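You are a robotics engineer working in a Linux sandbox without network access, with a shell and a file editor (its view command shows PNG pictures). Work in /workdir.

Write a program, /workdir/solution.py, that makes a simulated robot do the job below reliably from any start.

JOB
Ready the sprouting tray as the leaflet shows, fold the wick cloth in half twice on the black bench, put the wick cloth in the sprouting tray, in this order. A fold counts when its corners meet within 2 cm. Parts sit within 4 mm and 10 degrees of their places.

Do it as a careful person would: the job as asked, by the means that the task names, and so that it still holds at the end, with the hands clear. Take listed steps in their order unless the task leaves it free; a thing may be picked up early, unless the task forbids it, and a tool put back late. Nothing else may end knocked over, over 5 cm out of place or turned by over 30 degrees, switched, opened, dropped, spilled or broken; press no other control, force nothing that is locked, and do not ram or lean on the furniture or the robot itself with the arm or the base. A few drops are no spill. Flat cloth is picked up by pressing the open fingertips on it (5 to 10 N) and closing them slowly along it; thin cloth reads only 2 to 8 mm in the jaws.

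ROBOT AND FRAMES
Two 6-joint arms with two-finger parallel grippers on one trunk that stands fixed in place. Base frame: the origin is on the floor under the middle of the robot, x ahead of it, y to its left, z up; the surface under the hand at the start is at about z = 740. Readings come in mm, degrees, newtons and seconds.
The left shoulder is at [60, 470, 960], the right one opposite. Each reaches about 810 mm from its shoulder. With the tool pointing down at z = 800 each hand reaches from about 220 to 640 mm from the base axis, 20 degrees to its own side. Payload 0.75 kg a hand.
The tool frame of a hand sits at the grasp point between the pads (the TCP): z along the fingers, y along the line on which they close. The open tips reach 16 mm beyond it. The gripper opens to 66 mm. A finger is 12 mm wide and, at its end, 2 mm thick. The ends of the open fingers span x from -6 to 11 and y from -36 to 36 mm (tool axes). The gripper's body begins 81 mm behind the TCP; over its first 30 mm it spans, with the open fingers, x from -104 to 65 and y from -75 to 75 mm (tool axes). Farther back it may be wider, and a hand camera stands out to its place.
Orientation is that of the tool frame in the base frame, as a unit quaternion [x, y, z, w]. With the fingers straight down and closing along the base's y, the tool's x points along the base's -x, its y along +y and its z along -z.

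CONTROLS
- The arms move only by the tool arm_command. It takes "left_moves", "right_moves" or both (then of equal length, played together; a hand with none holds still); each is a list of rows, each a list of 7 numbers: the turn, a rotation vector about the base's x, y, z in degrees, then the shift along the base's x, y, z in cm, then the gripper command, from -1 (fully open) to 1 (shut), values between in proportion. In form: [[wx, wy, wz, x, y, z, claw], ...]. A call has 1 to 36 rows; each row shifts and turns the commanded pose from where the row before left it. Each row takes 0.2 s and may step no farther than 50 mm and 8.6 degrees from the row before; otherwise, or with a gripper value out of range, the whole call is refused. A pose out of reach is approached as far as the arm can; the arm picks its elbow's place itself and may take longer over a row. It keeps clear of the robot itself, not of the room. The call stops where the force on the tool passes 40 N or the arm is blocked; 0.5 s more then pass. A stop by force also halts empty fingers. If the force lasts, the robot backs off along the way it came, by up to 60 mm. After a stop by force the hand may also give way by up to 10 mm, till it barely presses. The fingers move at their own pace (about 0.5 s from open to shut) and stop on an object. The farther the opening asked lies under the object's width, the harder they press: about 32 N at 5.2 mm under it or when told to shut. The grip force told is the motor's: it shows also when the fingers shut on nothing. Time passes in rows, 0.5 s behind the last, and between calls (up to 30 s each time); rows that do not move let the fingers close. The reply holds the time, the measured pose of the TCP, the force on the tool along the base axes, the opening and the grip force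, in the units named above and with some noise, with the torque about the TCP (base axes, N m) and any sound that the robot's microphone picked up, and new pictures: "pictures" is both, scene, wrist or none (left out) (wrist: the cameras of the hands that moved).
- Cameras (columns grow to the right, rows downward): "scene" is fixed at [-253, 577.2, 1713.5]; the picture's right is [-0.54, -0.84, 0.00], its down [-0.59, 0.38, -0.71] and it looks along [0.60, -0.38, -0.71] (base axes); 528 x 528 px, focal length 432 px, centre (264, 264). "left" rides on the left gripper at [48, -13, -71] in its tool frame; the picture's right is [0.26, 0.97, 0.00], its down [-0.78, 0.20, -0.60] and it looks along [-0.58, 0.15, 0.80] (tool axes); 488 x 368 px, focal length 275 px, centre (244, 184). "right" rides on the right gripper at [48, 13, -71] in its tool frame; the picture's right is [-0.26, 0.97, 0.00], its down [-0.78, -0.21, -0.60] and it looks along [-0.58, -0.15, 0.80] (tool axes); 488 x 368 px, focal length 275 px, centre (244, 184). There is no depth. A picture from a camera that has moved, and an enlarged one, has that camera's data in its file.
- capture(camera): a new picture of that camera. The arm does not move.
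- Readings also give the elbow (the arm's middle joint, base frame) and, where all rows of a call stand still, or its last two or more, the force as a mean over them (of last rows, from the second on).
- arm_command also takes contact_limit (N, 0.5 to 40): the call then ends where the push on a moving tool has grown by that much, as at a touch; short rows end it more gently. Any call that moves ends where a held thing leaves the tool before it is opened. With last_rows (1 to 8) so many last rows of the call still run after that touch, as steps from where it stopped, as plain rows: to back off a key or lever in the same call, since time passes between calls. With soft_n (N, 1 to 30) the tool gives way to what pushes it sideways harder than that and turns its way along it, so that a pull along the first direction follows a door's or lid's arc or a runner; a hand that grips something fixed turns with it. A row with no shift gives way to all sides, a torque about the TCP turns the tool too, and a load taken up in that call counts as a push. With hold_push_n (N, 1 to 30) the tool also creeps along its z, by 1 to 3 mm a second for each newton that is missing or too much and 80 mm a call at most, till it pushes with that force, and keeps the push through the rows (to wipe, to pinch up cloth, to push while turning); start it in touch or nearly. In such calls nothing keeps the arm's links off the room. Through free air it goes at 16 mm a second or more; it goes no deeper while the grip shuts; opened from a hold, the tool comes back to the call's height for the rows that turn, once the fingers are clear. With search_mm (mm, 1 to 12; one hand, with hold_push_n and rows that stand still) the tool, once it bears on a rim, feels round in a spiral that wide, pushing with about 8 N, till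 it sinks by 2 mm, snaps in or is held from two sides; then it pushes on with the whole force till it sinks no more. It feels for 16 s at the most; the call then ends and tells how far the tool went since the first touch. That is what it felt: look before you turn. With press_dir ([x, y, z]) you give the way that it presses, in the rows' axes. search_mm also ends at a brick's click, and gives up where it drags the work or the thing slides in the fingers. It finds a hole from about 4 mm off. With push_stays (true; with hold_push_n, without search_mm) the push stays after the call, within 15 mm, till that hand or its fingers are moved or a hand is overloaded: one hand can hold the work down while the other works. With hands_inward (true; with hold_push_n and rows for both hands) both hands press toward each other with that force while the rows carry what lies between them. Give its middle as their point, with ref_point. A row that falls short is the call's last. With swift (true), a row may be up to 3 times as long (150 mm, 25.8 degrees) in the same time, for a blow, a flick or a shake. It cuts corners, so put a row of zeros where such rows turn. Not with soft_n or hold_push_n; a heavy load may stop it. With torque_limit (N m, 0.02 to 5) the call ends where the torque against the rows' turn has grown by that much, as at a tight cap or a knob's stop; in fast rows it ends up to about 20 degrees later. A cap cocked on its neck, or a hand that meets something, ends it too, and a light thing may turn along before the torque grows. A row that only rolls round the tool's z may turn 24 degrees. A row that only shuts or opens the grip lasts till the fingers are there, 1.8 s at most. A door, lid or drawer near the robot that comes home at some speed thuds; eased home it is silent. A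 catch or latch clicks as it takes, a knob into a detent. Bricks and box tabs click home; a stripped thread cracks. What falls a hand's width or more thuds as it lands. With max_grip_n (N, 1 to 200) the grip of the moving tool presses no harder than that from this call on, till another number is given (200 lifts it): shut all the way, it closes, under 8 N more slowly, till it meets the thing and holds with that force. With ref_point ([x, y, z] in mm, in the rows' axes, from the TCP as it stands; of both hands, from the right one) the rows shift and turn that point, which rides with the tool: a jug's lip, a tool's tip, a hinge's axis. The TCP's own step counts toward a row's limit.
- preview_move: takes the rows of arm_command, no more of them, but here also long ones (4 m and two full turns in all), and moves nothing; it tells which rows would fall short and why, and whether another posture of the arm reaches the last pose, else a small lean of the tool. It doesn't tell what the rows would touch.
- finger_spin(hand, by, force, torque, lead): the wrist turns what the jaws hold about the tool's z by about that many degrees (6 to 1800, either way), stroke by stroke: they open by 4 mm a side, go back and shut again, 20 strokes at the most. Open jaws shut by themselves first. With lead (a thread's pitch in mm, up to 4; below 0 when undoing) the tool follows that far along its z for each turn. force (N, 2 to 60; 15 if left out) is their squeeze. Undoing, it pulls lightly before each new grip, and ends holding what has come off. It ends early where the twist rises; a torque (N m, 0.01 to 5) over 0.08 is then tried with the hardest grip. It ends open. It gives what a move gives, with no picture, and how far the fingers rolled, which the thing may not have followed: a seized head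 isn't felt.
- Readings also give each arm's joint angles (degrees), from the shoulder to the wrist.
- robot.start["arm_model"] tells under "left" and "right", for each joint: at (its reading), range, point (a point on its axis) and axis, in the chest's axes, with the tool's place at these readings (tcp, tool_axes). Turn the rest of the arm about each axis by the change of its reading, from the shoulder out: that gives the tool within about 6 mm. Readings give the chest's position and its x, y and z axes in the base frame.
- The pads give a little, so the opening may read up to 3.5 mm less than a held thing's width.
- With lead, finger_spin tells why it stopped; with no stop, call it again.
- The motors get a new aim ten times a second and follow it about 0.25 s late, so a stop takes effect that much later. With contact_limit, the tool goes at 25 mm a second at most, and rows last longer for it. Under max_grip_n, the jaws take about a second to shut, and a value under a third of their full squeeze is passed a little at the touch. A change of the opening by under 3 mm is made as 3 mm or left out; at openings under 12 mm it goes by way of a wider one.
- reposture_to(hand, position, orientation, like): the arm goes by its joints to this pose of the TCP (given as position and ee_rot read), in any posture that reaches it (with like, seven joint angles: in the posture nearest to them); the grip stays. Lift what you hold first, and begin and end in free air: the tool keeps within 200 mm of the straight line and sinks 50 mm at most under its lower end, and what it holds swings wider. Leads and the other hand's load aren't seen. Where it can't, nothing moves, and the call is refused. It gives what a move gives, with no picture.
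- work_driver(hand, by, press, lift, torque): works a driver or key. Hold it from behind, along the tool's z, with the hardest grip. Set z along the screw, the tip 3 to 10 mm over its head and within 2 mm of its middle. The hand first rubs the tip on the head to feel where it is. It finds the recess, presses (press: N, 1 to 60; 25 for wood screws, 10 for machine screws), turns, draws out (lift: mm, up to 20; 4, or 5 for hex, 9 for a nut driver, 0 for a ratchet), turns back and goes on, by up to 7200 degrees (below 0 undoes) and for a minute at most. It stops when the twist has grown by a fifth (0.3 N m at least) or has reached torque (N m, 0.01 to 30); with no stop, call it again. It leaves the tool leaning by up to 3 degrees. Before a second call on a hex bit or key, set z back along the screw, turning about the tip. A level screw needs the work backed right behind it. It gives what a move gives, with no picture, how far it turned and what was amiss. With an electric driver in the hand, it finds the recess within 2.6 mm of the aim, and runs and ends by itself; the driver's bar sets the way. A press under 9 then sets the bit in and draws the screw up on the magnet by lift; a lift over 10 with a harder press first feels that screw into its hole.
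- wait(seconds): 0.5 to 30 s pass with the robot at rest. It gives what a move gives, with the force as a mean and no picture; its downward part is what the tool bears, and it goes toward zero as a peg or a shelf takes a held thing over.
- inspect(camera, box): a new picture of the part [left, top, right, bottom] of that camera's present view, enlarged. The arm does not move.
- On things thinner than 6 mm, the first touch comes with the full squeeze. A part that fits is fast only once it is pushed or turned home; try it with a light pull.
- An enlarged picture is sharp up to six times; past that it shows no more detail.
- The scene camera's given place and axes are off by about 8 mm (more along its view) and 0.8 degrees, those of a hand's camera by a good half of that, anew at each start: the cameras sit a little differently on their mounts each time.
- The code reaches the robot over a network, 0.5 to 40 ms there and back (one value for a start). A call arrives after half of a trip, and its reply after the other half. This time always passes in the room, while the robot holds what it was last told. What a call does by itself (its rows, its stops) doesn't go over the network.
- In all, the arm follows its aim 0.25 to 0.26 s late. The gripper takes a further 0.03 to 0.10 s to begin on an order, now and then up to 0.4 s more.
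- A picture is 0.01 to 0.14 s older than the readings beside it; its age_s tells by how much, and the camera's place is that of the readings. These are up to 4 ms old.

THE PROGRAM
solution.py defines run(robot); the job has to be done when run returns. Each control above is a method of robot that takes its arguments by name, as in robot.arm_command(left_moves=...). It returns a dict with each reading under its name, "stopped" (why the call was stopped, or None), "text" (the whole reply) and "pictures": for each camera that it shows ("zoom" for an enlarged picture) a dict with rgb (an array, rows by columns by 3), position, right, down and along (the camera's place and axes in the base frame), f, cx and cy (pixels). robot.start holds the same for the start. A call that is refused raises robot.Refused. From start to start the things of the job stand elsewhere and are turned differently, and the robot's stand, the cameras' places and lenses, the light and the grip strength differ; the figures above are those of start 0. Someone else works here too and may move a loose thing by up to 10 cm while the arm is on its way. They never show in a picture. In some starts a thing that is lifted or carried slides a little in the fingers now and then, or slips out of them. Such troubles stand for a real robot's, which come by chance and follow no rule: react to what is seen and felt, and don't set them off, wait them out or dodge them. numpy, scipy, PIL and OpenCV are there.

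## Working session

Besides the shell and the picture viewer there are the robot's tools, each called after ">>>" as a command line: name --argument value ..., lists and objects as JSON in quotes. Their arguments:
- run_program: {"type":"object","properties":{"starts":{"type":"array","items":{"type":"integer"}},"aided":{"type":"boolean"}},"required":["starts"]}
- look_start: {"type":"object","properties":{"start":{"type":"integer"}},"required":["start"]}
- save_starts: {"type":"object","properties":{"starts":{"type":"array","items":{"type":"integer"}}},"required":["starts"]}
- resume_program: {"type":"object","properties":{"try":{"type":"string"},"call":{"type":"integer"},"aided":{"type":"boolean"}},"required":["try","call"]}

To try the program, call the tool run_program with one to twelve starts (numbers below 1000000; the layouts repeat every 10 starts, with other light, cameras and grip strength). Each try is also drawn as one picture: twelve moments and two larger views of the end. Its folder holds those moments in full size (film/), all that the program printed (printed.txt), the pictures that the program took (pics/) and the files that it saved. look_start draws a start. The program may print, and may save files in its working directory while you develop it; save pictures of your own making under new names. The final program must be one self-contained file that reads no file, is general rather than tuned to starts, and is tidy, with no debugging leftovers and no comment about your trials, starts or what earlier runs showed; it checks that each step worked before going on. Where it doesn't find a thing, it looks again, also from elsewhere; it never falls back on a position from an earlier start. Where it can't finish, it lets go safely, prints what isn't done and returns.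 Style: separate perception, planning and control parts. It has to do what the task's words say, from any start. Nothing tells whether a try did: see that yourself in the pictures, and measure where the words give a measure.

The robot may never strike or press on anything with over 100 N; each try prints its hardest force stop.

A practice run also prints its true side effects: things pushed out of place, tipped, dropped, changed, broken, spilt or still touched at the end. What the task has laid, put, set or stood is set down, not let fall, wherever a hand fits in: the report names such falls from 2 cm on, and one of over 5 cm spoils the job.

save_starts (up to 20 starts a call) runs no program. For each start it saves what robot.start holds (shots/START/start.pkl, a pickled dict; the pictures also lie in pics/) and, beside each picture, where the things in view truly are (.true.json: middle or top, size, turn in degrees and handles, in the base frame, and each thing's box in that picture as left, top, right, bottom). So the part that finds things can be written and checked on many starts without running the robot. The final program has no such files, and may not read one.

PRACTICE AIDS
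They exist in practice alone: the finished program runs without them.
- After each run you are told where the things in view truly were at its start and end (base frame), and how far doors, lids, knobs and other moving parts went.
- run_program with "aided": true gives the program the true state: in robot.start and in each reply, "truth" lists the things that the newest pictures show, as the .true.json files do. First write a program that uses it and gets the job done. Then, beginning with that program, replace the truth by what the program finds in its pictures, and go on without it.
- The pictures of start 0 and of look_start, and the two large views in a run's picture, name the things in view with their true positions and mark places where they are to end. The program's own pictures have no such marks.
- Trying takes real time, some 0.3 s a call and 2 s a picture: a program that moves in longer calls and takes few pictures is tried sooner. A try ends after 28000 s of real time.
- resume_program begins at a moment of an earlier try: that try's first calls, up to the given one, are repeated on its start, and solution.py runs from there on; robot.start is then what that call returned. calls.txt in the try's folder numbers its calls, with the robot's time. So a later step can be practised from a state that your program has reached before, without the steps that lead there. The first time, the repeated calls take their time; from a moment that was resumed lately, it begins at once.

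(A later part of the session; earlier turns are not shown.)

```bash
cd /workdir; cat src/40_cloth.py src/80_cloth.py
```

```text
# ============================================================================
# Perception: the cloth and the bench's edge
# ============================================================================

CLOTH_Z = BENCH_Z + 1.5
OPEN, HALVED, QUARTERED = (304.0, 304.0), (304.0, 146.0), (146.0, 146.0)


@dataclass
class Cloth:
    """The cloth's outline: a rectangle about the origin of a level frame."""
    pose: np.ndarray
    size: tuple

    @property
    def middle(self):
        return self.pose[:3, 3]

    def corner(self, along, across):
        """The frame of a corner, given by two signs; its x axis points into the cloth."""
        place = [along * self.size[0] / 2, across * self.size[1] / 2, 0.0]
        return self.pose @ level_frame(place, azimuth_of([-along, -across]))

    def outline(self):
        """Points on the outline, and the direction into the cloth at each."""
        points, inward = [], []
        for axis in (0, 1):
            out, along = np.eye(3)[axis], np.eye(3)[1 - axis]
            count = int(self.size[1 - axis] / 18)
            steps = np.linspace(-1, 1, count)[:, None] * (self.size[1 - axis] / 2 - 12) * along
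            for sign in (1, -1):
                points.append(steps + sign * out * self.size[axis] / 2)
                inward.append(np.tile(-sign * out, (count, 1)))
        return np.vstack(points), np.vstack(inward)


def match_outline(pictures, outline, pose, span, turn, gap):
    """Shift and turn an outline till it is bright inside and dark outside, a gap from it.

    Returns its pose, and for each of its points in how many pictures it was in view and was so.
    """
    points, inward = outline
    step = gap * 0.7
    shifts = grid(span * heading(0), span * heading(90), step)
    count = int(np.ceil(np.radians(turn) * np.abs(points).max() / step))
    lights = [cv2.GaussianBlur(colour_features(picture.rgb)[..., 2], (0, 0), 1.0) for picture in pictures]
    trials = []
    for yaw in np.linspace(-turn, turn, 2 * count + 1):
        trial = pose @ level_frame([0, 0, 0], yaw)
        inner, outer = (carry(trial, points + sign * gap * inward) + shifts[:, None] for sign in (1, -1))
        score = seen = matched = 0
        for picture, light in zip(pictures, lights):
            a, b = picture.project(inner), picture.project(outer)
            shown = picture.shows(a) & picture.shows(b)
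            contrast = picture.lookup(light, a) - picture.lookup(light, b) - 0.09
            score = score + (np.clip(contrast, -0.09, 0.12) * shown).sum(1)
            seen, matched = seen + shown, matched + (shown & (contrast > 0))
        best = score.argmax()
        trials.append((score[best], shifted(trial, shifts[best]), seen[best], matched[best]))
    return max(trials, key=lambda trial: trial[0])[1:]


def sight_cloth(pictures, cloth, span, turn):
    """The cloth near where it is believed to be, and the share of its outline that lies as it should."""
    outline = cloth.outline()
    pose, _, _ = match_outline(pictures, outline, cloth.pose, span, turn, 13.0)
    pose, _, _ = match_outline(pictures, outline, pose, 14.0, 5.0, 4.0)
    _, seen, matched = match_outline(pictures, outline, pose, 0.0, 0.0, 12.0)
    sides = sum(matched[outline[1] @ heading(azimuth) > 0.9].sum() >= 2 for azimuth in (0, 90, 180, 270))
    return Cloth(pose, cloth.size), float(matched.sum() / seen.sum()) if sides >= 3 else 0.0


def trace_hem(picture, start, along, inward, reach):
    """The line of the cloth's edge over 32 mm from a point near it: a point on it and its direction, or None."""
    steps, offsets = np.arange(4.0, 37.0, 2.0), np.arange(-reach, reach, 0.25)
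    pixels = picture.project(start + steps[:, None, None] * along + offsets[:, None] * inward)
    light = picture.sample(pixels).mean(-1)
    slopes = gaussian_filter1d(light, 3.0, axis=1, order=1) * picture.shows(pixels)
    best = slopes.argmax(1)
    clear = (slopes.max(1) > 0.008 * light.max(1)) & (best > 0) & (best < len(offsets) - 1)
    if clear.sum() < 6:
        return None
    slope, offset = theilslopes(offsets[best][clear], steps[clear], method="joint")[:2]
    if np.sum(clear & (np.abs(offsets[best] - offset - slope * steps) < 1.5)) < 6:
        return None
    return start + offset * inward, along + slope * inward


def sight_corner(picture, corner, span):
    """Where a corner of the cloth is, given its believed frame; None if it is not seen."""
    legs, steps = np.array([heading(45), heading(-45)]), np.arange(4.0, 44.0, 2.0)
    outline = ((legs[:, None] * steps[:, None]).reshape(-1, 3), np.repeat(legs[::-1], len(steps), 0))
    pose, _, _ = match_outline([picture], outline, corner, span, 14.0, 2.5)
    legs = legs @ pose[:3, :3].T
    hems = [trace_hem(picture, pose[:3, 3], along, inward, 8.0) for along, inward in (legs, legs[::-1])]
    if hems[0] is None or hems[1] is None:
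        return None
    (first, one_way), (second, other_way) = hems
    return first + one_way * np.cross(second - first, other_way)[2] / np.cross(one_way, other_way)[2]


def sight_hem(picture, point, inward, span):
    """Where the cloth's edge passes the point, else the point itself."""
    along = np.cross(UP, inward)
    hem = trace_hem(picture, point - 20.0 * along, along, inward, span)
    return point if hem is None else hem[0] + 20.0 * hem[1]


def sight_bench_edge(picture, point, span, length):
    """The x at which the bench's top ends toward the robot, within a span of the point; None if it is not seen."""
    offsets = np.arange(span, -span, -0.5)
    lines = np.linspace(-length / 2, length / 2, 15)[:, None, None] * heading(90) + offsets[:, None] * heading(0)
    pixels = picture.project(np.r_[point[:2], BENCH_Z] + lines)
    shown = cv2.erode(picture.shows(pixels).astype(np.uint8), np.ones((1, 13))) > 0
    slopes = gaussian_filter1d(colour_features(picture.sample(pixels)), 2.0, axis=1, order=1)
    strength = np.linalg.norm((slopes * shown[..., None]).sum(0), axis=-1) / np.maximum(shown.sum(0), 6)
    peaks = (strength > max(0.012, 0.3 * strength.max())) & (strength > np.roll(strength, -1))
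    return float(point[0] + offsets[peaks.argmax()]) if peaks.any() else None


# ============================================================================
# The job: folding the cloth and laying it in the tray
# ============================================================================

PINCH_OPENING = 46.0
PINCH_PUSH = 8.0
HOLDS_CLOTH = 0.5       # the least opening of jaws with cloth in them
OVERHANG = 26.0         # of the halved cloth over the bench's edge, where the fingers can take it by its faces


def check_cloth_held(hands):
    if any(hand.opening < HOLDS_CLOTH for hand in hands):
        raise Dropped("the wick cloth slipped out of the fingers")


def find_bench_edge(hand):
    """The x of the bench's edge next to the robot."""
    for x, y in ((310, 240), (260, 300), (380, 200)):
        hand.move(*over(hand, aimed([x, hand.sign * y, 900.0], -90.0 * hand.sign, 0.0)))
        edge = sight_bench_edge(hand.look(), [x - 25.0, hand.sign * (y - 20.0)], 45.0, 60.0)
        if edge is not None:
            return edge
    raise Trouble("the bench's edge was not found")


def find_open_cloth(body, cloth):
    """Each hand looks at the cloth from over its own side of it. Returns the cloth and the hands' pictures."""
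    hands = list(body.hands.values())
    elsewhere = [[-90, 0, 0], [90, 90, 0], [0, -180, 0]]
    for hand in hands:
        hand.aperture = PINCH_OPENING
    for _ in range(6):
        lookouts = {hand: cloth.pose @ aimed([0.0, hand.sign * (OPEN[1] / 2 + 25), 190.0], -90.0 * hand.sign, 0.0)
                    for hand in hands}
        body.move({hand: over(hand, within_reach(hand, pose)) for hand, pose in lookouts.items()})
        pictures = {hand: hand.look() for hand in hands}
        found, share = sight_cloth(list(pictures.values()), cloth, 130.0, 45.0)
        note("cloth", found.middle, yaw_of(found.pose), share)
        if share > 0.75:
            near = np.abs(difference(found.pose, cloth.pose) / [25, 25, 25, 10, 10, 10]).max() < 1.0
            cloth = Cloth(level_frame(found.middle, (yaw_of(found.pose) + 45.0) % 90.0 - 45.0), OPEN)
            if near:
                return cloth, pictures
        elif elsewhere:
            cloth = Cloth(shifted(cloth.pose, elsewhere.pop(0)), OPEN)
        else:
            break
    raise Trouble("the wick cloth was not found lying flat")


def corner_place(picture, cloth, along, across, span):
    """Where a corner is by this picture, else by the cloth's outline."""
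    corner = cloth.corner(along, across)
    place = sight_corner(picture, corner, span)
    note("  corner", along, across, corner[:3, 3], place)
    return corner[:3, 3] if place is None else place


def side_grips(cloth, pictures):
    """The poses in which the hands pinch the ends of the first crease, which runs square to the side edges."""
    corners, skews = {}, []
    for hand, picture in pictures.items():
        corners[hand] = {along: corner_place(picture, cloth, along, hand.sign, 16.0) for along in (-1, 1)}
        side = azimuth_of(corners[hand][1] - corners[hand][-1])
        for along, own in corners[hand].items():
            opposite = sight_corner(picture, cloth.corner(along, -hand.sign), 16.0)
            if opposite is not None:
                skews.append(wrap(azimuth_of((own - opposite) * hand.sign) - 90.0 - side))
    skew = np.clip(np.median(skews), -2.0, 2.0) if skews else 0.0
    note("  skew", np.array(skews) * 10)
    grips = {}
    for hand, picture in pictures.items():
        near, far = corners[hand].values()
        inward = heading(azimuth_of(far - near) - 90.0 * hand.sign)
        hem = sight_hem(picture, (near + far) / 2 + hand.sign * (far - near) / 2 * np.radians(skew), inward, 14.0)
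        note("  hem", hem)
        grips[hand] = eased(hand, aimed(hem + 10.0 * inward + UP, azimuth_of(inward), 0.0), -inward, 20.0)
    return grips


def pinch_up(body, grips):
    """Pinch flat cloth with each hand in its pose. Returns whether they all have it."""
    body.move({hand: [shifted(pose, UP * 30)] for hand, pose in grips.items()})
    body.move({hand: [shifted(pose, UP * 12)] for hand, pose in grips.items()}, SLOW)
    for hand, pose in grips.items():
        hand.settle(shifted(pose, UP * 10), level=1.5, height=4.0)
    body.move({hand: [pose] for hand, pose in grips.items()}, SLOW)
    body.pinch(list(grips), PINCH_PUSH)
    for hand, pose in grips.items():
        note("pinched", hand.side, difference(hand.pose, pose), hand.opening, hand.force)
    return all(hand.opening >= HOLDS_CLOTH for hand in grips)


def let_go(body, hands, rise=70.0):
    body.set_openings({hand: 24.0 for hand in hands})
    body.move({hand: [within_reach(hand, shifted(hand.pose, UP * rise))] for hand in hands}, 2 * SLOW)


def fold_first(body, cloth, bench_edge):
    """Lift the cloth by the middles of two edges, so that its halves hang together, and lay it down doubled.

    It is laid with one end over the bench's edge. Returns the halved cloth.
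    """
    left, right = hands = list(body.hands.values())
    for _ in range(4):
        cloth, pictures = find_open_cloth(body, cloth)
        if pinch_up(body, side_grips(cloth, pictures)):
            break
        let_go(body, hands)
    else:
        raise Trouble("the wick cloth could not be pinched up")
    start, half = (left.tip + right.tip) / 2, np.linalg.norm(left.tip - right.tip) / 2
    yaw = azimuth_of(left.tip - right.tip) - 90.0
    x, y = bench_edge - OVERHANG + 15.0 + half, 48.0

    def holding(hand, place, turn):
        point = [*place[:2], CLOTH_Z + place[2]] + hand.sign * half * heading(90.0 + turn)
        return eased(hand, aimed(point, turn - 90.0 * hand.sign, 0.0), [0, 1, 0] if hand is left else [-0.25, -1, 0])

    lifting = [((*start[:2], 60), yaw), ((x + 35, y - 88, 160), 10), ((x, y - 68, 160), 50), ((x, y - 48, 160), 90),
               ((x, y, 155), 90)]
    laying = [((x, y - gone, height), 90) for gone, height in ((25, 127), (80, 75), (140, 18), (168, 8))]
    for path in (lifting, laying):
        body.move({hand: [holding(hand, *stage) for stage in path] for hand in hands}, STEADY, pressing=True)
        note("film")
        check_cloth_held(hands)
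    let_go(body, hands)
    halved = Cloth(level_frame([x, y - 105.0, CLOTH_Z], 0.0), HALVED)
    for hand in hands:
        hand.aperture = FULL_OPENING
    body.move({hand: [holding(hand, (x, y - 105, 150), 90)] for hand in hands})
    halved, share = sight_cloth([hand.look() for hand in hands], halved, 50.0, 15.0)
    note("halved", halved.middle, yaw_of(halved.pose), share)
    return halved


FLAP_LEAN = 40.0
SLACK = 12.0            # given to the cloth between the hands
SPRING = 4.0            # how far the turned half creeps on when it is let go


def flap_pose(hand, point, spin, lean=FLAP_LEAN, tilt=0.0):
    """The hand reaches in from its side of the halved cloth, rolled about its own axis by the spin."""
    return eased(hand, leaned(aimed(point, hand.sign * spin, tilt), [-hand.sign * lean, 0, 0]), [-1, 0, 0], 5.0)


def take_flap(body, cloth, bench_edge):
    """Each hand takes a corner of the overhanging end by its faces. Returns where the corners were."""
    left, right = hands = list(body.hands.values())
    bite, height = {left: 26.0, right: 18.0}, {left: 0.0, right: 3.0}
    routes = {}
    for hand in hands:
        hand.aperture = 52.0
        hover = flap_pose(hand, cloth.corner(-1, hand.sign)[:3, 3] + [16.0, hand.sign * 30.0, 48.0], 0.0)
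        between = tool_pose((hand.tip + hover[:3, 3]) / 2, yaw_of(hand.pose @ level_frame([0, 0, 0], 180)) % 270 / 2
                            if hand is right else 0.0, 0.0)
        routes[hand] = [raised(hand, shifted(between, [0, hand.sign * 110, 0]), 880.0), raised(hand, hover, 850.0), hover]
    body.move(routes)
    corners, grips = {}, {}
    for hand in hands:
        picture = hand.look()
        corner = corner_place(picture, cloth, -1, hand.sign, 22.0)
        edge = sight_bench_edge(picture, [bench_edge + 3.0, corner[1] + hand.sign * 25.0], 12.0, 36.0) or bench_edge
        side = sight_hem(picture, np.array([edge + 18.0, corner[1], CLOTH_Z]), heading(-90.0 * hand.sign), 16.0)
        note("  edge", edge, side)
        corners[hand] = np.r_[corner[0], side[1:]]
        point = [edge - 19.0, side[1] - hand.sign * bite[hand], BENCH_Z + height[hand]]
        for lean, tilt in ((42.0, 3.0), (42.0, 0.0), (34.0, 0.0), (26.0, 0.0)):
            grips[hand] = flap_pose(hand, point, 0.0, lean, tilt)
            if hand.can_follow(shifted(grips[hand], [-5.0, hand.sign * 30.0, -3.0])):
                break
        note("  lean", lean, tilt)
    beside = {hand: shifted(pose, [-2.0, hand.sign * 30.0, 2.0]) for hand, pose in grips.items()}
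    body.move({hand: [shifted(pose, UP * 30), pose] for hand, pose in beside.items()}, 1.5 * SLOW)
    for hand, pose in beside.items():
        note("beside", difference(hand.pose, pose), hand.force)
    body.move({hand: [pose] for hand, pose in grips.items()}, SLOW)
    for hand, pose in grips.items():
        note("at", difference(hand.pose, pose), hand.force); hand.look()
    body.set_openings({hand: SHUT for hand in hands}, 4)
    for hand in hands:
        note("closed", hand.opening); hand.look()
    check_cloth_held(hands)
    return corners


def fold_second(body, cloth, bench_edge):
    """Turn the overhanging end of the halved cloth over onto its other end. Returns the quartered cloth."""
    left, right = hands = list(body.hands.values())
    corners = take_flap(body, cloth, bench_edge)
    along, across = cloth.pose[:3, :2].T
    starts = {hand: hand.tip - hand.sign * across * SLACK / 2 for hand in hands}
    far = {hand: corners[hand] + along * HALVED[0] for hand in hands}

    def swing(angles):
        sideways = (far[left] - corners[left]) @ across
        routes = {}
        for hand in hands:
            forward = (far[hand] + corners[hand] - 2 * starts[hand]) @ along - SPRING
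            travel = forward * along + sideways * across + UP * 20.0
            routes[hand] = []
            for angle in angles:
                point = starts[hand] + travel * (1 - np.cos(np.radians(angle))) / 2 + UP * 110 * np.sin(np.radians(angle))
                spin = np.interp(angle, (0, 90, 145, 180), (0, 85, 148, 153))
                lean = np.interp(angle, (0, 60, 105, 145), (FLAP_LEAN, 62, 62, FLAP_LEAN))
                routes[hand].append(flap_pose(hand, point, spin, lean))
        body.move(routes, STEADY, pressing=True)
        note("swing", *(difference(hand.pose, routes[hand][-1])[:3] for hand in hands))
        note("film")
        check_cloth_held(hands)
        return routes

    swing((2, 15, 30, 45, 60, 75, 90))
    swing((105, 120, 135, 145))
    for hand in hands:
        seen = sight_corner(hand.look(), level_frame(far[hand], yaw_of(cloth.corner(1, hand.sign))), 25.0)
        note("  far corner", far[hand], seen)
        far[hand] = far[hand] if seen is None else seen
    routes = swing((160, 172, 180))
    for hand in hands:
        note("placed", difference(hand.pose, routes[hand][-1]), hand.force)
    body.set_openings({hand: 14.0 for hand in hands}, 2)
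    body.move({hand: [shifted(hand.pose, [0, hand.sign * 30, 8]), shifted(hand.pose, [0, hand.sign * 45, 50])]
               for hand in hands}, 1.5 * SLOW)
    quartered = Cloth(level_frame((far[left] + far[right]) / 2 - along * QUARTERED[0] / 2, yaw_of(cloth.pose)), QUARTERED)
    for hand in hands:
        hand.aperture = FULL_OPENING
    body.move({hand: [flap_pose(hand, quartered.middle + [40, hand.sign * 80, 130], 135.0, 35.0)] for hand in hands})
    quartered, share = sight_cloth([hand.look() for hand in hands], quartered, 30.0, 10.0)
    note("quartered", quartered.middle, yaw_of(quartered.pose), share)
    return quartered
```

```bash
cd /workdir; cat src/60_plan.py src/70_parts.py
```

```text
# ============================================================================
# Planning: poses for looking, gripping and travelling
# ============================================================================

TRAVEL_Z = 930.0        # the fingertips clear everything but the leaflet at this height


def bearing(hand, point):
    return azimuth_of(np.asarray(point) - hand.model.shoulder)


def aimed(point, azimuth, tilt, offset=FINGERTIP):
    """The tool pose that puts a point of the tool frame on a point of the room."""
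    return tool_pose(point, azimuth, tilt) @ frame(None, -np.asarray(offset, float))


def easy_tilt(hand, places, least, most, offset=FINGERTIP):
    """The least tilt with which the hand reaches each (point, azimuth) with a well bent elbow."""
    for tilt in np.arange(least, most + 0.1):
        spare = min(hand.model.spare_reach(aimed(point, azimuth, tilt, offset)) for point, azimuth in places)
        if spare > 60.0:
            break
    if spare < 5.0:
        raise Trouble(f"the {hand.side} hand cannot reach {np.round(places[0][0])}")
    return tilt


def view_pose(hand, point, azimuth, tilt, offset):
    """A pose from which the camera sees the point at the given place of the tool frame."""
    for _ in range(12):
        pose = aimed(point, azimuth, tilt, offset)
        if hand.model.spare_reach(pose) > 10.0:
            break
        tilt, offset = min(tilt + 3.0, 40.0), np.add(offset, [-4.0, 0.0, 4.0])
    return pose


def within_reach(hand, pose):
    """The pose, drawn toward the shoulder as far as is needed."""
    missing = 8.0 - hand.model.spare_reach(pose)
    return shifted(pose, -heading(bearing(hand, pose[:3, 3])) * 1.1 * max(missing, 0.0))


def leaned(pose, vector):
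    return turned(pose, vector, carry(pose, FINGERTIP))


def eased(hand, pose, toward, spare=15.0):
    """The pose, with the wrist swung about the fingertips toward a direction as far as is needed to reach it."""
    for angle in range(60):
        trial = leaned(pose, np.cross(UP, unit(toward)) * angle)
        if hand.model.spare_reach(trial) > spare:
            break
    return trial


def raised(hand, pose, z):
    """The pose with the fingertips at least that high."""
    return within_reach(hand, shifted(pose, UP * max(0.0, z - carry(pose, FINGERTIP)[2])))


def backed(pose, distance):
    return pose @ frame(None, [0.0, 0.0, -distance])


def over(hand, pose, z=TRAVEL_Z):
    """A route to the pose that crosses the bench at that height."""
    return [raised(hand, hand.pose, z), raised(hand, pose, z), pose]


def rest_pose(hand):
    return tool_pose(hand.model.shoulder + [330.0, -70.0 * hand.sign, 40.0], -10.0 * hand.sign, 0.0)


# ============================================================================
# The job: readying the tray
# ============================================================================

RACK_WEIGHT = 5.5
RACK_GRIP_Z = 10.0


def search(hand, holder, calibrated=True):
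    """Look for the tray or the rack from one place after another, and note where it is."""
    side = np.sign(hand.model.shoulder[1])
    spots = [(560, 240), (560, 400), (560, 80), (420, 240), (420, 400), (420, 80), (660, 300), (560, 540)]
    if side < 0:
        spots = [(590, 400), (560, 250), (560, 540), (420, 400), (420, 250), (500, 80), (420, 540), (680, 400)]
    spots = [np.array([x, side * y, BENCH_Z]) for x, y in spots]
    if holder.pose is not None:
        spots.insert(0, holder.pose[:3, 3])
    for spot in spots:
        hand.move(*over(hand, view_pose(hand, spot, bearing(hand, spot) * 0.6, 0.0, (-130, 0, 270))))
        sighting = sight_holder(hand.look(), holder, calibrated)
        if sighting:
            holder.pose = sighting.pose
            return sighting
    raise Trouble(f"the {holder.name} was not found")


def calibrate(body, pairs):
    """Each hand looks at its holder from several sides, which shows the errors of its readings."""
    sightings = {hand: [search(hand, holder, False)] for hand, holder in pairs.items()}
    views = [(0, 4, (-35, 0, 150)), (42, 22, (-10, 0, 135)), (0, 30, (-15, 0, 135)), (-42, 22, (-10, 0, 135)),
             (-20, 0, (-20, 0, 130))]
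    for turn, tilt, offset in views:
        routes = {}
        for hand, holder in pairs.items():
            point = carry(holder.pose, UP * SOCKET_TOP)
            routes[hand] = [view_pose(hand, point, bearing(hand, point) + turn, tilt, offset)]
        body.move(routes)
        for hand, holder in pairs.items():
            sighting = sight_holder(hand.look(), holder, False)
            if sighting:
                sightings[hand].append(sighting)
                holder.pose = sighting.pose
    for hand, holder in pairs.items():
        holder.pose, misfit = hand.model.calibrate(sightings[hand])
        note("calibrated", hand.side, len(sightings[hand]), hand.model.errors, misfit, holder.pose[:3, 3],
             [round(s.share, 2) for s in sightings[hand]])


def locate(hand, holder, others=(), picture=None):
    """Measure the holder's pose from where the hand is. Returns how far it is from where it was believed."""
    sighting = sight_holder(picture or hand.look(), holder, others=others)
    if sighting is None:
        note("  locate", holder.name, "failed")
        return None
    step = difference(sighting.pose, holder.pose)
    note("  locate", holder.name, step, sighting.matched, sighting.share)
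    holder.pose = sighting.pose
    return max(np.linalg.norm(step[:3]), 2.0 * abs(step[5]))


def close_in(hand, holder, goal, distance, others=lambda: ()):
    """Go to the pose goal() backed off by a distance, and look, till the holder is where it was believed."""
    for _ in range(4):
        hand.move(*over(hand, backed(goal(), distance), TRAVEL_Z - 60))
        moved = locate(hand, holder, others())
        if moved is None:
            search(hand, holder)
        elif moved < 12.0:
            return
    raise Trouble(f"the {holder.name} could not be kept in view")


def rack_grip(rack_pose, tilt):
    return rack_pose @ aimed([4.0, 0.0, RACK_GRIP_Z], 0.0, tilt)


def move_rack(hand, rack, place):
    """Carry the rack, just clear of the bench, to a new pose. Returns where it was taken from."""
    def tilt():
        return easy_tilt(hand, [(carry(p, [4, 0, RACK_GRIP_Z]), yaw_of(p)) for p in (rack.pose, place)], 8.0, 19.0)

    hand.set_opening(FULL_OPENING)
    close_in(hand, rack, lambda: rack_grip(rack.pose, tilt()), 110.0)
    grip = rack_grip(rack.pose, tilt())
    hand.move(shifted(grip, UP * 60), shifted(grip, UP * 26))
    locate(hand, rack)
    grip = rack_grip(rack.pose, tilt())
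    hand.settle(shifted(grip, UP * 24), level=3.0, height=5.0)
    hand.move(grip, speed=SLOW)
    hand.settle(grip, level=2.5, height=3.0)
    hand.set_opening(SHUT, 3)
    note("rack gripped", hand.opening, difference(hand.pose, grip))
    origin = rack.pose
    held = inverse(hand.pose) @ rack.pose
    hand.load = RACK_WEIGHT
    start = shifted(hand.pose, UP * 20)
    hand.move(start, speed=SLOW)
    note("rack lifted", difference(hand.pose, start), hand.force)
    down = place @ inverse(held)
    hand.move(start, shifted(down, UP * 18), speed=STEADY)
    note("rack carried", difference(hand.pose, shifted(down, UP * 18)), hand.force)
    hand.move(shifted(down, UP * 4), speed=SLOW)
    note("rack low", difference(hand.pose, down), hand.force)
    hand.load = 0.0
    hand.move(down, speed=SLOW)
    note("rack down", difference(hand.pose, down), hand.force)
    hand.set_opening(FULL_OPENING, 3)
    rack.pose = place
    hand.move(shifted(hand.pose, UP * 60), backed(down, 130.0))
    locate(hand, rack)
    return origin


CLOSE_UP = (130, 0, 358, 230)       # the window of a hand's picture that shows a held part and what is under it


class Dropped(Trouble):
    """What the hand held has slipped out of it."""


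class HeldPart:
    """A part in the fingers, with its pose in the tool frame."""

    def __init__(self, hand, kind, pose):
        self.hand, self.kind = hand, kind
        self.in_hand = inverse(hand.pose) @ pose

    @property
    def pose(self):
        return self.hand.pose @ self.in_hand

    def solids(self):
        return [solid.placed(self.pose) for solid in self.kind.solids]

    def tool_for(self, pose):
        return pose @ inverse(self.in_hand)

    def check(self):
        if self.hand.opening < self.kind.width - 8.0:
            raise Dropped(f"the {self.kind.name} slipped out of the fingers")

    def move(self, *poses, speed=FAST):
        self.hand.move(*(within_reach(self.hand, self.tool_for(pose)) for pose in poses), speed=speed)
        self.check()

    def measure(self, picture):
        """Note how it lies in the fingers now. Returns how far its foot has moved in them."""
        sighting = sight_held(picture, self.kind, self.pose)
        if sighting is None:
            note("  held part not seen")
            return 0.0
        step = difference(sighting.pose, self.pose)
        note("  held", step, sighting.matched, sighting.share)
        self.in_hand = inverse(picture.tool) @ sighting.pose
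        return np.linalg.norm(step[:3])


def part_grip(kind, turn, tilt):
    """The tool's pose in the part's frame."""
    return aimed(UP * kind.grip_height, turn, tilt, PAD)


def take_part(hand, rack, slot, grip):
    """Draw a part out of the rack."""
    kind = slot.kind

    def goal():
        return rack.pose @ slot.seat @ grip

    hand.aperture = kind.width + 18.0
    close_in(hand, rack, lambda: shifted(goal(), rack.pose[:3, 0] * -0.4 * max(slot.at[0], 0.0)), 90.0)
    hand.move(backed(goal(), kind.height - kind.grip_height + 20.0))
    locate(hand, rack, picture=hand.look(CLOSE_UP))
    hand.move(goal(), speed=SLOW)
    note("settled", hand.settle(goal(), PAD), difference(hand.pose, goal()))
    hand.set_opening(SHUT, 3)
    part = HeldPart(hand, kind, rack.pose @ slot.seat)
    note(kind.name, "gripped", hand.opening, difference(hand.pose, goal()))
    part.check()
    part.move(shifted(part.pose, UP * 32), speed=SLOW)
    slot.filled = False
    part.measure(hand.look(CLOSE_UP))
    return part


def insert_part(part, tray, socket):
    """Bring a held part over its socket and push it home."""
    hand = part.hand

    def above(height):
        return shifted(tray.pose @ socket.seat, UP * height)

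    lookout = shifted(above(90), -heading(yaw_of(tray.pose)) * 8)
    part.move(shifted(part.pose, UP * 55), lookout)
    picture = hand.look()
    part.measure(picture)
    locate(hand, tray, part.solids(), picture)
    for _ in range(4):
        part.move(above(28), speed=STEADY)
        picture = hand.look(CLOSE_UP)
        part.measure(picture)
        locate(hand, tray, part.solids(), picture)
        hover = part.tool_for(above(24))
        note("settled", hand.settle(hover, part.in_hand[:3, 3], 0.8, 2.5), difference(part.pose, above(24)))
        for aim, reached in ((11, 15.5), (5, 15.5), (-2, 2.5), (-10, 2.5)):
            height = part.pose[2, 3] - above(0)[2, 3]
            if height > reached and (aim > 0 or height < 15.5):
                hand.shift(above(aim)[:3, 3] - part.pose[:3, 3], SLOW, pressing=True)
                note("  down", difference(part.pose, above(0)), hand.force)
        part.check()
        if part.pose[2, 3] < above(3.5)[2, 3]:
            hand.shift(np.zeros(3))
            return
        hand.shift(UP * (above(28)[2, 3] - part.pose[2, 3]), SLOW)
    raise Trouble(f"the {part.kind.name} would not enter its socket")


def transfer(hand, rack, slot, tray, socket, turn):
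    kind = slot.kind
    places = [(carry(h.pose @ s.seat, UP * (kind.grip_height + 15)), yaw_of(h.pose) + turn)
              for h, s in ((rack, slot), (tray, socket))]
    part = take_part(hand, rack, slot, part_grip(kind, turn, easy_tilt(hand, places, 24.0 if turn else 16.0, 32.0, PAD)))
    insert_part(part, tray, socket)
    hand.set_opening(kind.width + 9.0, 2)
    hand.move(backed(hand.pose, kind.height - kind.grip_height + 22.0), backed(hand.pose, 80), speed=STEADY)
    others = tray.placed_solids()
    socket.filled = True
    picture = hand.look(CLOSE_UP)
    locate(hand, tray, picture=picture)
    s = sight_seated(picture, kind, tray.pose @ socket.seat, others)
    note("seated", s and (difference(s.pose, tray.pose @ socket.seat), s.matched, s.share))
```

```bash
cd /workdir; cat src/90_run.py dev/debug.py dev/cfg.py dev/build.sh dev/rep.sh dev/util.py
```

```text
def note(*words):
    pass


class Job:
    def __init__(self, robot):
        self.body = Body(robot)
        self.left, self.right = self.body.hands["left"], self.body.hands["right"]
        self.tray, self.rack = empty_tray(), full_rack()
        self.rack_home = None
        self.cloth = Cloth(level_frame([480.0, -50.0, CLOTH_Z], 0.0), OPEN)
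        self.bench_edge = None

    def survey(self):
        start = self.body.robot.start
        for hand in self.body.hands.values():
            hand.model.mount, _ = find_camera_mount(start["pictures"][hand.side], stated_tool(start, hand.side),
                                                    hand.opening)
        calibrate(self.body, {self.left: self.rack, self.right: self.tray})

    def fetch_rack(self):
        self.rack_home = move_rack(self.left, self.rack, level_frame([400.0, -38.0, BENCH_Z], 0.0))
        self.left.move(*over(self.left, rest_pose(self.left)))
        search(self.right, self.rack)

    def fit(self, slot, socket, turn):
        transfer(self.right, self.rack, self.rack.sockets[slot], self.tray, self.tray.sockets[socket], turn)

    def return_rack(self):
        self.right.move(*over(self.right, rest_pose(self.right)))
        move_rack(self.left, self.rack, self.rack_home)

    def fold_once(self):
        self.bench_edge = find_bench_edge(self.left)
        note("bench edge", self.bench_edge)
        self.cloth = fold_first(self.body, self.cloth, self.bench_edge)

    def fold_again(self):
        self.cloth = fold_second(self.body, self.cloth, self.bench_edge)

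    def steps(self):
        return [("survey", self.survey), ("fetch", self.fetch_rack),
                ("feeder1", lambda: self.fit(3, 4, 0.0)), ("feeder2", lambda: self.fit(4, 0, 0.0)),
                ("red", lambda: self.fit(0, 1, 42.0)), ("purple", lambda: self.fit(1, 3, -42.0)),
                ("stake", lambda: self.fit(2, 2, 0.0)), ("return", self.return_rack),
                ("first", self.fold_once), ("second", self.fold_again)]


def run(robot):
    for _, step in Job(robot).steps():
        step()


# ---- development harness
import pickle, traceback, io, sys, time
np.set_printoptions(precision=1, suppress=True, linewidth=200)
LOG=[]; STATE={}
def note(*words):
    if words[0]=='film':
        if FILM:
            r=STATE['robot']; p=Picture(r.start['pictures']['scene']); X=np.array(words[1] if len(words)>1 else (420,-50,770),float); c=p.project(X); h=230*p.scale_at(X)
            r.inspect(camera='scene',box=[int(c[0]-h),int(c[1]-h),int(c[0]+h),int(c[1]+h)])
        return
    with open('notes.txt','a') as f:
        f.write('[%d %.0fs] '%(len(LOG)-1+STATE.get('base',0),STATE.get('t',0))+' '.join(('%.2f'%w if isinstance(w,(float,np.floating)) else str(w)) for w in words)+'\n')
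def truth(name):
    return STATE.get('truth',{}).get(name)
class Logged:
    def __init__(s,r):
        s._r=r; s.start=r.start; s.Refused=r.Refused; LOG.append(('start',{},r.start))
    def __getattr__(s,n):
        def f(**k):
            o=getattr(s._r,n)(**k); LOG.append((n,k,o)); STATE['t']=o.get('time_s',STATE.get('t',0))
            if o.get('stopped'): note('   stop:',o['stopped'][:110])
            for l in o['text'].split('\n'):
                if 'sound' in l or 'heard' in l or 'short' in l: note('   text:',l[:160])
            for t in o.get('truth',[]): STATE.setdefault('truth',{})[t['name']+(' top' if 'top' in t else '')]=t
            for t in o.get('truth',[]):
                if t['name']=='wick cloth' and o.get('pictures'):
                    c=np.array(t['own_corners']); line='   TRUE %s top %d open %.2f spread %.0f'%(str(c.astype(int).tolist()).replace(' ',''),t['top_z'],t['lies_open'],np.linalg.norm(c[:,None,:2]-c[:,:2],axis=-1).max())
                    if line!=STATE.get('line'): STATE['line']=line; note(line)
            return o
        return f
def _flat(x,memo):
    if id(x) in memo: return memo[id(x)]
    if isinstance(x,Logged): return None
    if type(x).__name__ in('Job','Body','Hand','ArmModel','Holder','Socket','Cloth'):
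        d=memo[id(x)]={'__class__':type(x).__name__}
        d.update({k:_flat(v,memo) for k,v in vars(x).items() if k!='body' or type(x).__name__!='Holder'}); return d
    if isinstance(x,(list,tuple)): return [_flat(v,memo) for v in x]
    if isinstance(x,dict): return {k:_flat(v,memo) for k,v in x.items()}
    return x if isinstance(x,(np.ndarray,float,int,str,bool,np.generic)) else None
def _restore(x,d,seen):
    if id(x) in seen: return
    seen.add(id(x))
    for k,v in d.items():
        if k=='__class__' or v is None: continue
        cur=getattr(x,k,None)
        if isinstance(v,dict) and '__class__' in v and k!='cloth':
            if cur is None: cur=globals()[v['__class__']].__new__(globals()[v['__class__']]); setattr(x,k,cur)
            _restore(cur,v,seen)
        elif k=='sockets':
            for a,b in zip(cur,v): a.filled=b['filled']
        elif k=='cloth': x.cloth=Cloth(v['pose'],tuple(v['size']))
        elif k=='hands':
            for n in v: _restore(cur[n],v[n],seen)
        else: setattr(x,k,v)
def run(robot):
    robot=STATE['robot']=Logged(robot)
    try:
        if RESUME:
            now=robot.start
            first,base,saved=pickle.load(open('/workdir/runs/%s/ck_%s.pkl'%RESUME,'rb'))
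            robot.start=first; job=Job(robot); _restore(job,saved,set()); STATE['base']=base
            LOG[0]=('start',{},first)
        else: job=Job(robot); first=robot.start
        steps=dict(job.steps())
        for name in PLAN or list(steps):
            note('==',name)
            steps[name]() if name in steps else globals()[name](job)
            note('film'); pickle.dump((first,len(LOG)-1+STATE.get('base',0),_flat(job,{})),open('ck_%s.pkl'%name,'wb'))
            note('== done',name,{h.side:h.model.errors for h in job.body.hands.values()} if name=='survey' else '')
    except Exception: print(traceback.format_exc()[-900:])
    finally: pickle.dump(LOG,open('log.pkl','wb'))

import os
def queued():
    n=int(max(os.listdir('/workdir/runs'))[:3]); return QUEUE[max(0,min(len(QUEUE)-1,n-Q0))]
RESUME=('014_start3','return'); PLAN=['first','second']; FILM=True
#!/bin/bash
# build.sh [extra files]: lib.py from src; solution.py = src + extras
cd /workdir; cat src/*.py > dev/lib.py; cat src/*.py "$@" > solution.py
#!/bin/bash
# rep.sh pictures cols scale: notes and last pictures of the newest run
cd /workdir; date; r=$(ls runs | tail -1); echo "--- $r"; grep -v "== [a-c,e-z]" runs/$r/notes.txt | cut -c1-170 | sed 's/array//g'; cat runs/$r/printed.txt
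python3 dev/mont.py a ${2:-5} ${3:-0.8} $(ls runs/$r/pics/*.png | grep -v _scene | tail -$1)
import pickle,time,sys; from lib import *
np.set_printoptions(precision=2, suppress=True, linewidth=200)
def models(st):
    M={}
    for h in('left','right'):
        M[h]=ArmModel(st,h); M[h].mount,_=find_camera_mount(st['pictures'][h],stated_tool(st,h),st[h+'_width'])
    return M
def mkpic(m,h,data,o):
    q=m.solve(stated_tool(o,h),np.array(o[h+'_joint angles'])[m.JOINTS]); tool=m.true_pose(q)
    p=Picture(data,tool@m.mount); p.tool=tool; p.joints=q; p.hide_fingers(o[h+'_width']); return p
def hand_pics(run):
    L=pickle.load(open(f'/workdir/runs/{run}/log.pkl','rb')); last={}; out=[]
    for n,k,o in L:
        last.update(o)
        for c,p in o.get('pictures',{}).items():
            h=k.get('camera',c)
            if h!='scene': out.append((h,p,dict(last)))
    return L[0][2],out
def draw(p,solids,sc=2,hide=True):
    im=cv2.resize(p.rgb,None,fx=sc,fy=sc,interpolation=cv2.INTER_CUBIC)
    if hide:
        cs,_=cv2.findContours(p.hidden,cv2.RETR_LIST,cv2.CHAIN_APPROX_SIMPLE); cv2.drawContours(im,[(c*sc).astype(np.int32) for c in cs],-1,(255,0,255),1)
    if solids:
        P,D,C=visible_edges(p,solids); uv,n=image_normals(p,P,D); off,f=find_edges(p,uv,n,C,2.)
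        for u,o,ff in zip(uv,off,f): cv2.circle(im,tuple(int(x*16) for x in u*sc-.5),20,(0,255,255) if ff and abs(o)<1 else (255,0,0),-1,cv2.LINE_AA,4)
    return im
def show(ims,cols,name='a'):
    ims=list(ims)
    H=max(i.shape[0] for i in ims); W=max(i.shape[1] for i in ims)
    ims=[cv2.copyMakeBorder(i,0,H-i.shape[0],0,W-i.shape[1],0) for i in ims]
    while len(ims)%cols: ims.append(ims[0]*0)
    cv2.imwrite(f'/workdir/view/{name}.png',np.vstack([np.hstack(ims[i:i+cols]) for i in range(0,len(ims),cols)])[:,:,::-1])
def calls(run):
    L=pickle.load(open(f'/workdir/runs/{run}/log.pkl','rb')); last={}; out=[]
    for n,k,o in L:
        last.update(o); out.append((n,k,dict(last),o.get('pictures',{})))
    return out
def ck_models(run,name='survey'):
    first,base,saved=pickle.load(open(f'/workdir/runs/{run}/ck_{name}.pkl','rb')); M={}
    for h in('left','right'):
        M[h]=ArmModel(first,h); d=saved['body']['hands'][h]['model']; M[h].errors=d['errors']; M[h].mount=d['mount']
    return M,saved
def pic_at(C,M,i):
    n,k,o,ps=C[i]; h=k['camera']; return mkpic(M[h],h,list(ps.values())[0],o)
```

```bash
cd /workdir; cat src/20_vision.py
```

```text
# ============================================================================
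# Perception: pictures, and fitting solids to their edges
# ============================================================================

def colour_features(rgb):
    """Two measures of tint that do not depend on the light's strength, and brightness."""
    r, g, b = np.moveaxis(np.log(np.asarray(rgb, np.float32) + 12.0), -1, 0)
    return np.stack([r - g, b - (r + g) / 2, (r + g + b) / 6], -1)


class Picture:
    """A picture, with the pose that its camera is believed to have."""

    def __init__(self, data, camera=None):
        self.rgb = np.ascontiguousarray(data["rgb"], dtype=np.uint8)
        self.colours = self.rgb.astype(np.float32)
        self.focal = float(data["f"])
        self.centre = np.array([data["cx"], data["cy"]], float)
        self.size = np.array(self.rgb.shape[1::-1])
        self.camera = stated_camera(data) if camera is None else camera
        self.tool = None
        self.joints = None
        self.hidden = np.zeros(self.rgb.shape[:2], np.uint8)

    @property
    def eye(self):
        return self.camera[:3, 3]

    def project(self, points):
        local = (np.asarray(points, float) - self.eye) @ self.camera[:3, :3]
        return local[..., :2] / np.maximum(local[..., 2:], 1.0) * self.focal + self.centre

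    def scale_at(self, point):
        """Pixels per mm."""
        return self.focal / np.linalg.norm(point - self.eye)

    def rays(self, pixels):
        flat = (np.asarray(pixels, float) - self.centre) / self.focal
        return unit(np.concatenate([flat, np.ones_like(flat[..., :1])], -1) @ self.camera[:3, :3].T)

    def on_level(self, pixels, z):
        """Where the pixels' rays meet a level plane; very far off if they do not."""
        rays = self.rays(pixels)
        return self.eye + rays * ((z - self.eye[2]) / np.minimum(rays[..., 2], -1e-3))[..., None]

    def lookup(self, image, pixels):
        column, row = np.moveaxis(np.clip(pixels, 0, self.size - 1).astype(int), -1, 0)
        return image[row, column]

    def shows(self, pixels, margin=2.0):
        inside = np.all((pixels > margin) & (pixels < self.size - margin), -1)
        return inside & (self.lookup(self.hidden, pixels) == 0)

    def sample(self, pixels):
        """Colours at a two-dimensional array of pixels."""
        grid = (pixels - 0.5).astype(np.float32)
        return cv2.remap(self.colours, grid[..., 0], grid[..., 1], cv2.INTER_LINEAR,
                         borderMode=cv2.BORDER_REPLICATE)

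    def hide_fingers(self, opening):
        for sign in (1, -1):
            corners = []
            for height, margin in ((-1.0, 1.2), (25.0, 1.8), (45.0, 4.0), (68.0, 9.0)):
                for x in (7.8 + 0.205 * height + margin, -1.9 - 0.365 * height - margin):
                    for y in (-0.8, 2.4 + 0.43 * height + margin):
                        corners.append([x, sign * (opening / 2 + y), FINGERTIP[2] - height])
            pixels = np.clip(self.project(carry(self.tool, corners)), -20000, 20000)
            cv2.fillConvexPoly(self.hidden, cv2.convexHull(pixels.astype(np.int32)), 1)


def stated_camera(data):
    axes = np.stack([data["right"], data["down"], data["along"]], 1)
    return frame(Rotation.from_matrix(axes).as_matrix(), data["position"])


def stated_tool(reply, side):
    return frame(Rotation.from_quat(reply[side + "_ee_rot"]).as_matrix(), reply[side + "_position"])


COLOURS = {
    "red": (205, 55, 40), "purple": (120, 65, 150), "yellow": (230, 180, 40),
    "blue": (45, 90, 175), "green": (75, 130, 75), "white": (240, 240, 240),
    "clear": (150, 150, 150), "grey": (120, 120, 120), "metal": (np.nan, np.nan, np.nan),
}


@dataclass
class Solid:
    """A box between two corners, or the upright cylinder inside that box.

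    Its edges are looked for only in pictures with at least the given scale, in
    pixels per mm. A solid of no colour only hides what is behind it.
    """
    low: np.ndarray
    high: np.ndarray
    colour: str
    round: bool = False
    scale: float = 0.0
    pose: np.ndarray = field(default_factory=lambda: np.eye(4))

    def placed(self, pose, traced=True):
        return Solid(self.low, self.high, self.colour, self.round, self.scale if traced else np.inf, pose @ self.pose)

    def hit(self, eye, rays):
        """Distance along each ray to the solid (inf for a miss), and the face that it meets."""
        start = carry(inverse(self.pose), eye)
        rays = rays @ self.pose[:3, :3] + 1e-12
        a, b = (self.low - start) / rays, (self.high - start) / rays
        near, far = np.minimum(a, b), np.maximum(a, b)
        if self.round:
            offset = (start - (self.low + self.high) / 2)[:2]
            square = (rays[:, :2] ** 2).sum(1)
            middle = -(rays[:, :2] @ offset) / square
            spread = middle ** 2 - (offset @ offset - ((self.high[0] - self.low[0]) / 2) ** 2) / square
            half = np.where(spread > 0, np.sqrt(np.abs(spread)), -1.0)
            near[:, :2], far[:, :2] = (middle - half)[:, None], (middle + half)[:, None]
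        enter = near.max(1)
        return np.where((enter < far.min(1)) & (enter > 0), enter, np.inf), near.argmax(1)

    def edges(self, eye):
        """Points on the edges and on the outline, each with the edge's direction."""
        middle, size = (self.low + self.high) / 2, self.high - self.low
        points, directions = [], []

        def add_line(start, direction, length):
            count = int(np.clip(length / 2.5, 2, 30))
            along = (np.arange(count) + 0.5) / count * length
            points.append(start + along[:, None] * direction)
            directions.append(np.tile(direction, (count, 1)))

        if self.round:
            radius = size[0] / 2
            angles = np.linspace(0, 2 * np.pi, int(16 + 1.5 * radius), endpoint=False)
            spokes = np.stack([np.cos(angles), np.sin(angles), 0 * angles], 1)
            for z in ([self.high[2]] if size[2] < 1 else [self.low[2], self.high[2]]):
                points.append([middle[0], middle[1], z] + radius * spokes)
                directions.append(np.cross(UP, spokes))
            offset = carry(inverse(self.pose), eye) - middle
            if size[2] >= 1 and np.hypot(*offset[:2]) > radius:
                grazing = np.degrees(np.arccos(radius / np.hypot(*offset[:2])))
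                for sign in (1, -1):
                    foot = middle - UP * size[2] / 2 + radius * heading(azimuth_of(offset) + sign * grazing)
                    add_line(foot, UP, size[2])
        else:
            for axis in np.flatnonzero(size > 5):
                for corner in ((0, 0), (0, 1), (1, 0), (1, 1)):
                    add_line(self.low + np.insert(corner, axis, 0) * size, np.eye(3)[axis], size[axis])
        return carry(self.pose, np.vstack(points)), np.vstack(directions) @ self.pose[:3, :3].T


def box(x, y, z, colour):
    low, high = np.array([x, y, z], float).T
    return Solid(low, high, colour)


def cylinder(radius, z, colour, at=(0.0, 0.0), scale=0.0):
    low = np.array([at[0] - radius, at[1] - radius, z[0]], float)
    high = np.array([at[0] + radius, at[1] + radius, z[1]], float)
    return Solid(low, high, colour, True, scale)


def first_hits(solids, eye, rays):
    """For each ray the index of the nearest solid (-1 for none), its face and its distance."""
    hits = [solid.hit(eye, rays) for solid in solids]
    distances, faces = np.array([h[0] for h in hits]), np.array([h[1] for h in hits])
    nearest, each = distances.argmin(0), np.arange(len(rays))
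    distance = distances[nearest, each]
    return np.where(np.isfinite(distance), nearest, -1), faces[nearest, each], distance


def image_normals(picture, points, directions):
    pixels = picture.project(points)
    along = unit(picture.project(points + 0.05 * directions) - pixels)
    return pixels, np.stack([-along[:, 1], along[:, 0]], 1)


def visible_edges(picture, solids):
    """Edge points that the picture should show, with their direction and change of colour."""
    traced = [(i, *s.edges(picture.eye)) for i, s in enumerate(solids)
              if s.colour and picture.scale_at(carry(s.pose, (s.low + s.high) / 2)) > s.scale]
    owner = np.concatenate([np.full(len(points), i) for i, points, _ in traced])
    points, directions = np.vstack([t[1] for t in traced]), np.vstack([t[2] for t in traced])
    pixels, normals = image_normals(picture, points, directions)
    distance = np.linalg.norm(points - picture.eye, axis=1)
    step = normals * (0.3 * picture.focal / distance)[:, None]
    (a, face_a, far_a), (b, face_b, far_b) = (
        first_hits(solids, picture.eye, picture.rays(pixels + sign * step)) for sign in (-1, 1))
    names = np.array([s.colour or "" for s in solids] + ["grey"])
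    crease = (a == b) & (face_a != face_b) & (names[a] == "grey")
    keep = picture.shows(pixels) & ((a == owner) | (b == owner)) & (names[a] != "") & (names[b] != "")
    keep &= crease | (names[a] != names[b]) | ((a < 0) != (b < 0))
    keep &= np.abs(np.minimum(far_a, far_b) - distance) < 4.0
    features = colour_features([COLOURS[name or "grey"] for name in names])
    features[-1, 2] = np.nan
    change = np.nan_to_num(features[b] - features[a])
    change[np.linalg.norm(change, axis=1) < 0.2] = 0.0
    return points[keep], directions[keep], unit(change[keep])


def find_edges(picture, pixels, normals, changes, reach):
    """Look along each normal for an edge of the expected kind: its offset, and whether there is one."""
    offsets = np.arange(-reach - 2.0, reach + 2.01, 0.5)
    profiles = picture.sample(pixels[:, None] + offsets[None, :, None] * normals[:, None])
    strength = np.linalg.norm(gaussian_filter1d(profiles, 1.8, axis=1, order=1), axis=-1)
    slopes = unit(gaussian_filter1d(colour_features(profiles), 2.2, axis=1, order=1))
    agreement = np.where(changes.any(1)[:, None], (slopes * changes[:, None]).sum(-1), 1.0)
    peak = (strength >= np.roll(strength, 1, 1)) & (strength > np.roll(strength, -1, 1))
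    score = np.sqrt(strength) * peak * (agreement > 0.3) * agreement * np.exp(-0.5 * (offsets / reach) ** 2)
    score[:, np.abs(offsets) > reach] = 0.0
    best, each = np.clip(score.argmax(1), 1, len(offsets) - 2), np.arange(len(pixels))
    before, top, after = (strength[each, best + k] for k in (-1, 0, 1))
    fine = np.clip(0.5 * (before - after) / np.minimum(before - 2 * top + after, -1e-6), -1, 1)
    offset = offsets[best] + 0.5 * fine
    found = (score[each, best] > 0) & (top > 1.5) & picture.shows(pixels + offset[:, None] * normals)
    return offset, found


@dataclass
class Sighting:
    """A thing's pose as fitted in one picture."""
    picture: Picture
    pose: np.ndarray
    covariance: np.ndarray
    matched: int
    share: float


def fit_pose(picture, edges_at, pose, spread, reaches, expected=None):
    """Move a pose till the edges that edges_at(pose) lists lie on those in the picture.

    spread tells how far it may lie from the expected pose, as six deviations
    or as their covariance; reaches are the searches' lengths in pixels.
    """
    expected = pose if expected is None else expected
    prior = np.linalg.inv(spread if np.ndim(spread) == 2 else np.diag(np.square(spread, dtype=float)))
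    information, close = prior, np.zeros(1, bool)
    for reach in reaches:
        points, directions, changes = edges_at(pose)
        if len(points) < 6:
            return Sighting(picture, pose, np.linalg.inv(prior), 0, 0.0)
        pixels, normals = image_normals(picture, points, directions)
        offset, found = find_edges(picture, pixels, normals, changes, reach)
        targets = pixels + offset[:, None] * normals
        local = carry(inverse(pose), points)

        def misses(trial):
            return ((picture.project(carry(trial, local)) - targets) * normals).sum(1)

        noise = max(0.8, reach / 3.0)
        for tolerance in (reach / 2.0, reach / 3.0, reach / 4.0):
            miss = misses(pose)
            jacobian = np.stack([(misses(nudged(pose, 0.01 * e)) - miss) / 0.01 for e in np.eye(6)], 1)
            weight = found / (1 + (miss / tolerance) ** 2) ** 2 / noise ** 2
            information = jacobian.T @ (weight[:, None] * jacobian) + prior
            pull = jacobian.T @ (weight * miss) + prior @ difference(pose, expected)
            pose = nudged(pose, -np.linalg.solve(information, pull))
        close = found & (np.abs(misses(pose)) < max(1.0, reach / 2.5))
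    return Sighting(picture, pose, np.linalg.inv(information), int(close.sum()), float(close.mean()))


def fit_solids(picture, solids, pose, spread, reaches, others=(), expected=None):
    """Fit a thing made of solids, with reaches in mm; others are placed solids that may hide it."""
    reaches = np.maximum(2.0, np.multiply(reaches, picture.scale_at(pose[:3, 3])))
    others = [solid.placed(np.eye(4), traced=False) for solid in others]

    def edges_at(trial):
        return visible_edges(picture, [solid.placed(trial) for solid in solids] + others)

    return fit_pose(picture, edges_at, pose, spread, reaches, expected)


def sweep(picture, solids, poses, shifts, step, others=()):
    """Each pose, moved by the shift with which its edges agree best with the picture; the best of them first."""
    blur = max(1.2, 0.65 * step * picture.scale_at(poses[0][:3, 3]))
    smooth = cv2.GaussianBlur(colour_features(picture.rgb), (0, 0), blur)
    down, across = (slope * blur for slope in np.gradient(smooth, axis=(0, 1)))
    others = [solid.placed(np.eye(4), traced=False) for solid in others]
    trials = []
    for pose in poses:
        edges = visible_edges(picture, [solid.placed(pose) for solid in solids] + others)
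        points, directions, changes = (data[::1 + len(data) // 150] for data in edges)
        _, normals = image_normals(picture, points, directions)
        pixels = picture.project(points + shifts[:, None])
        slopes = picture.lookup(across, pixels) * normals[:, :1] + picture.lookup(down, pixels) * normals[:, 1:]
        scores = np.where(changes.any(1), np.tanh((slopes * changes).sum(-1) / 0.07),
                          0.6 * np.tanh(np.abs(slopes[..., 2]) / 0.05))
        scores = (scores * picture.shows(pixels)).sum(1) * len(edges[0]) / max(len(points), 1)
        trials.append((scores.max(), shifted(pose, shifts[scores.argmax()])))
    return [pose for _, pose in sorted(trials, key=lambda trial: -trial[0])]


def grid(first, second, step):
    """Shifts a step apart that fill the parallelogram spanned by two vectors, either way."""
    a, b = (np.linspace(-1, 1, 2 * int(np.linalg.norm(v) / step) + 1)[:, None] * v for v in (first, second))
    return (a[:, None] + b).reshape(-1, 3)


def finger_edges(opening):
    """The fingertips' outline in the tool frame: points, and directions with the finger on one hand."""
    points, directions = [], []
    for sign in (1, -1):
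        front, back = np.array([7.8, opening / 2, FINGERTIP[2]]), np.array([-1.9, opening / 2, FINGERTIP[2]])
        for start, line, first, last, count in (
                (front + [0, 2.4, 0], np.array([8.2, 17.15, -40.0]), 0.05, 0.7, 12),
                (front, back - front, 0.15, 0.85, 6),
                (back, np.array([-14.6, 4.1, -40.0]), 0.05, 1.0, 14)):
            points.append((start + np.linspace(first, last, count)[:, None] * line) * [1, sign, 1])
            way = -1.0 if count == 12 else 1.0
            directions.append(np.tile(unit(line) * [1, sign, 1] * way * sign, (count, 1)))
    return np.vstack(points), np.vstack(directions)


def find_camera_mount(data, tool, opening):
    """The hand camera's true pose in the tool frame, from the fingertips in its picture."""
    picture = Picture(data, inverse(tool) @ stated_camera(data))
    points, directions = finger_edges(opening)
    _, normals = image_normals(picture, points, directions)
    shifts = np.mgrid[-14:14.1:1.0, -14:14.1:1.0, -15:15.1:2.5].reshape(3, -1).T @ picture.camera[:3, :3].T
    pixels = picture.project(points + shifts[:, None])
    light = cv2.GaussianBlur(colour_features(picture.rgb)[..., 2], (0, 0), 0.7)
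    contrast = picture.lookup(light, pixels + 4 * normals) - picture.lookup(light, pixels - 4 * normals)
    guess = frame(None, shifts[np.clip(contrast, -0.25, 0.3).sum(1).argmax()])
    lighter = np.tile(UP, (len(points), 1))
    fit = fit_pose(picture, lambda pose: (carry(pose, points), directions @ pose[:3, :3].T, lighter),
                   guess, [15, 15, 15, 0.5, 0.5, 0.5], (8, 5, 3, 2, 2), np.eye(4))
    return inverse(fit.pose) @ picture.camera, fit.share
```

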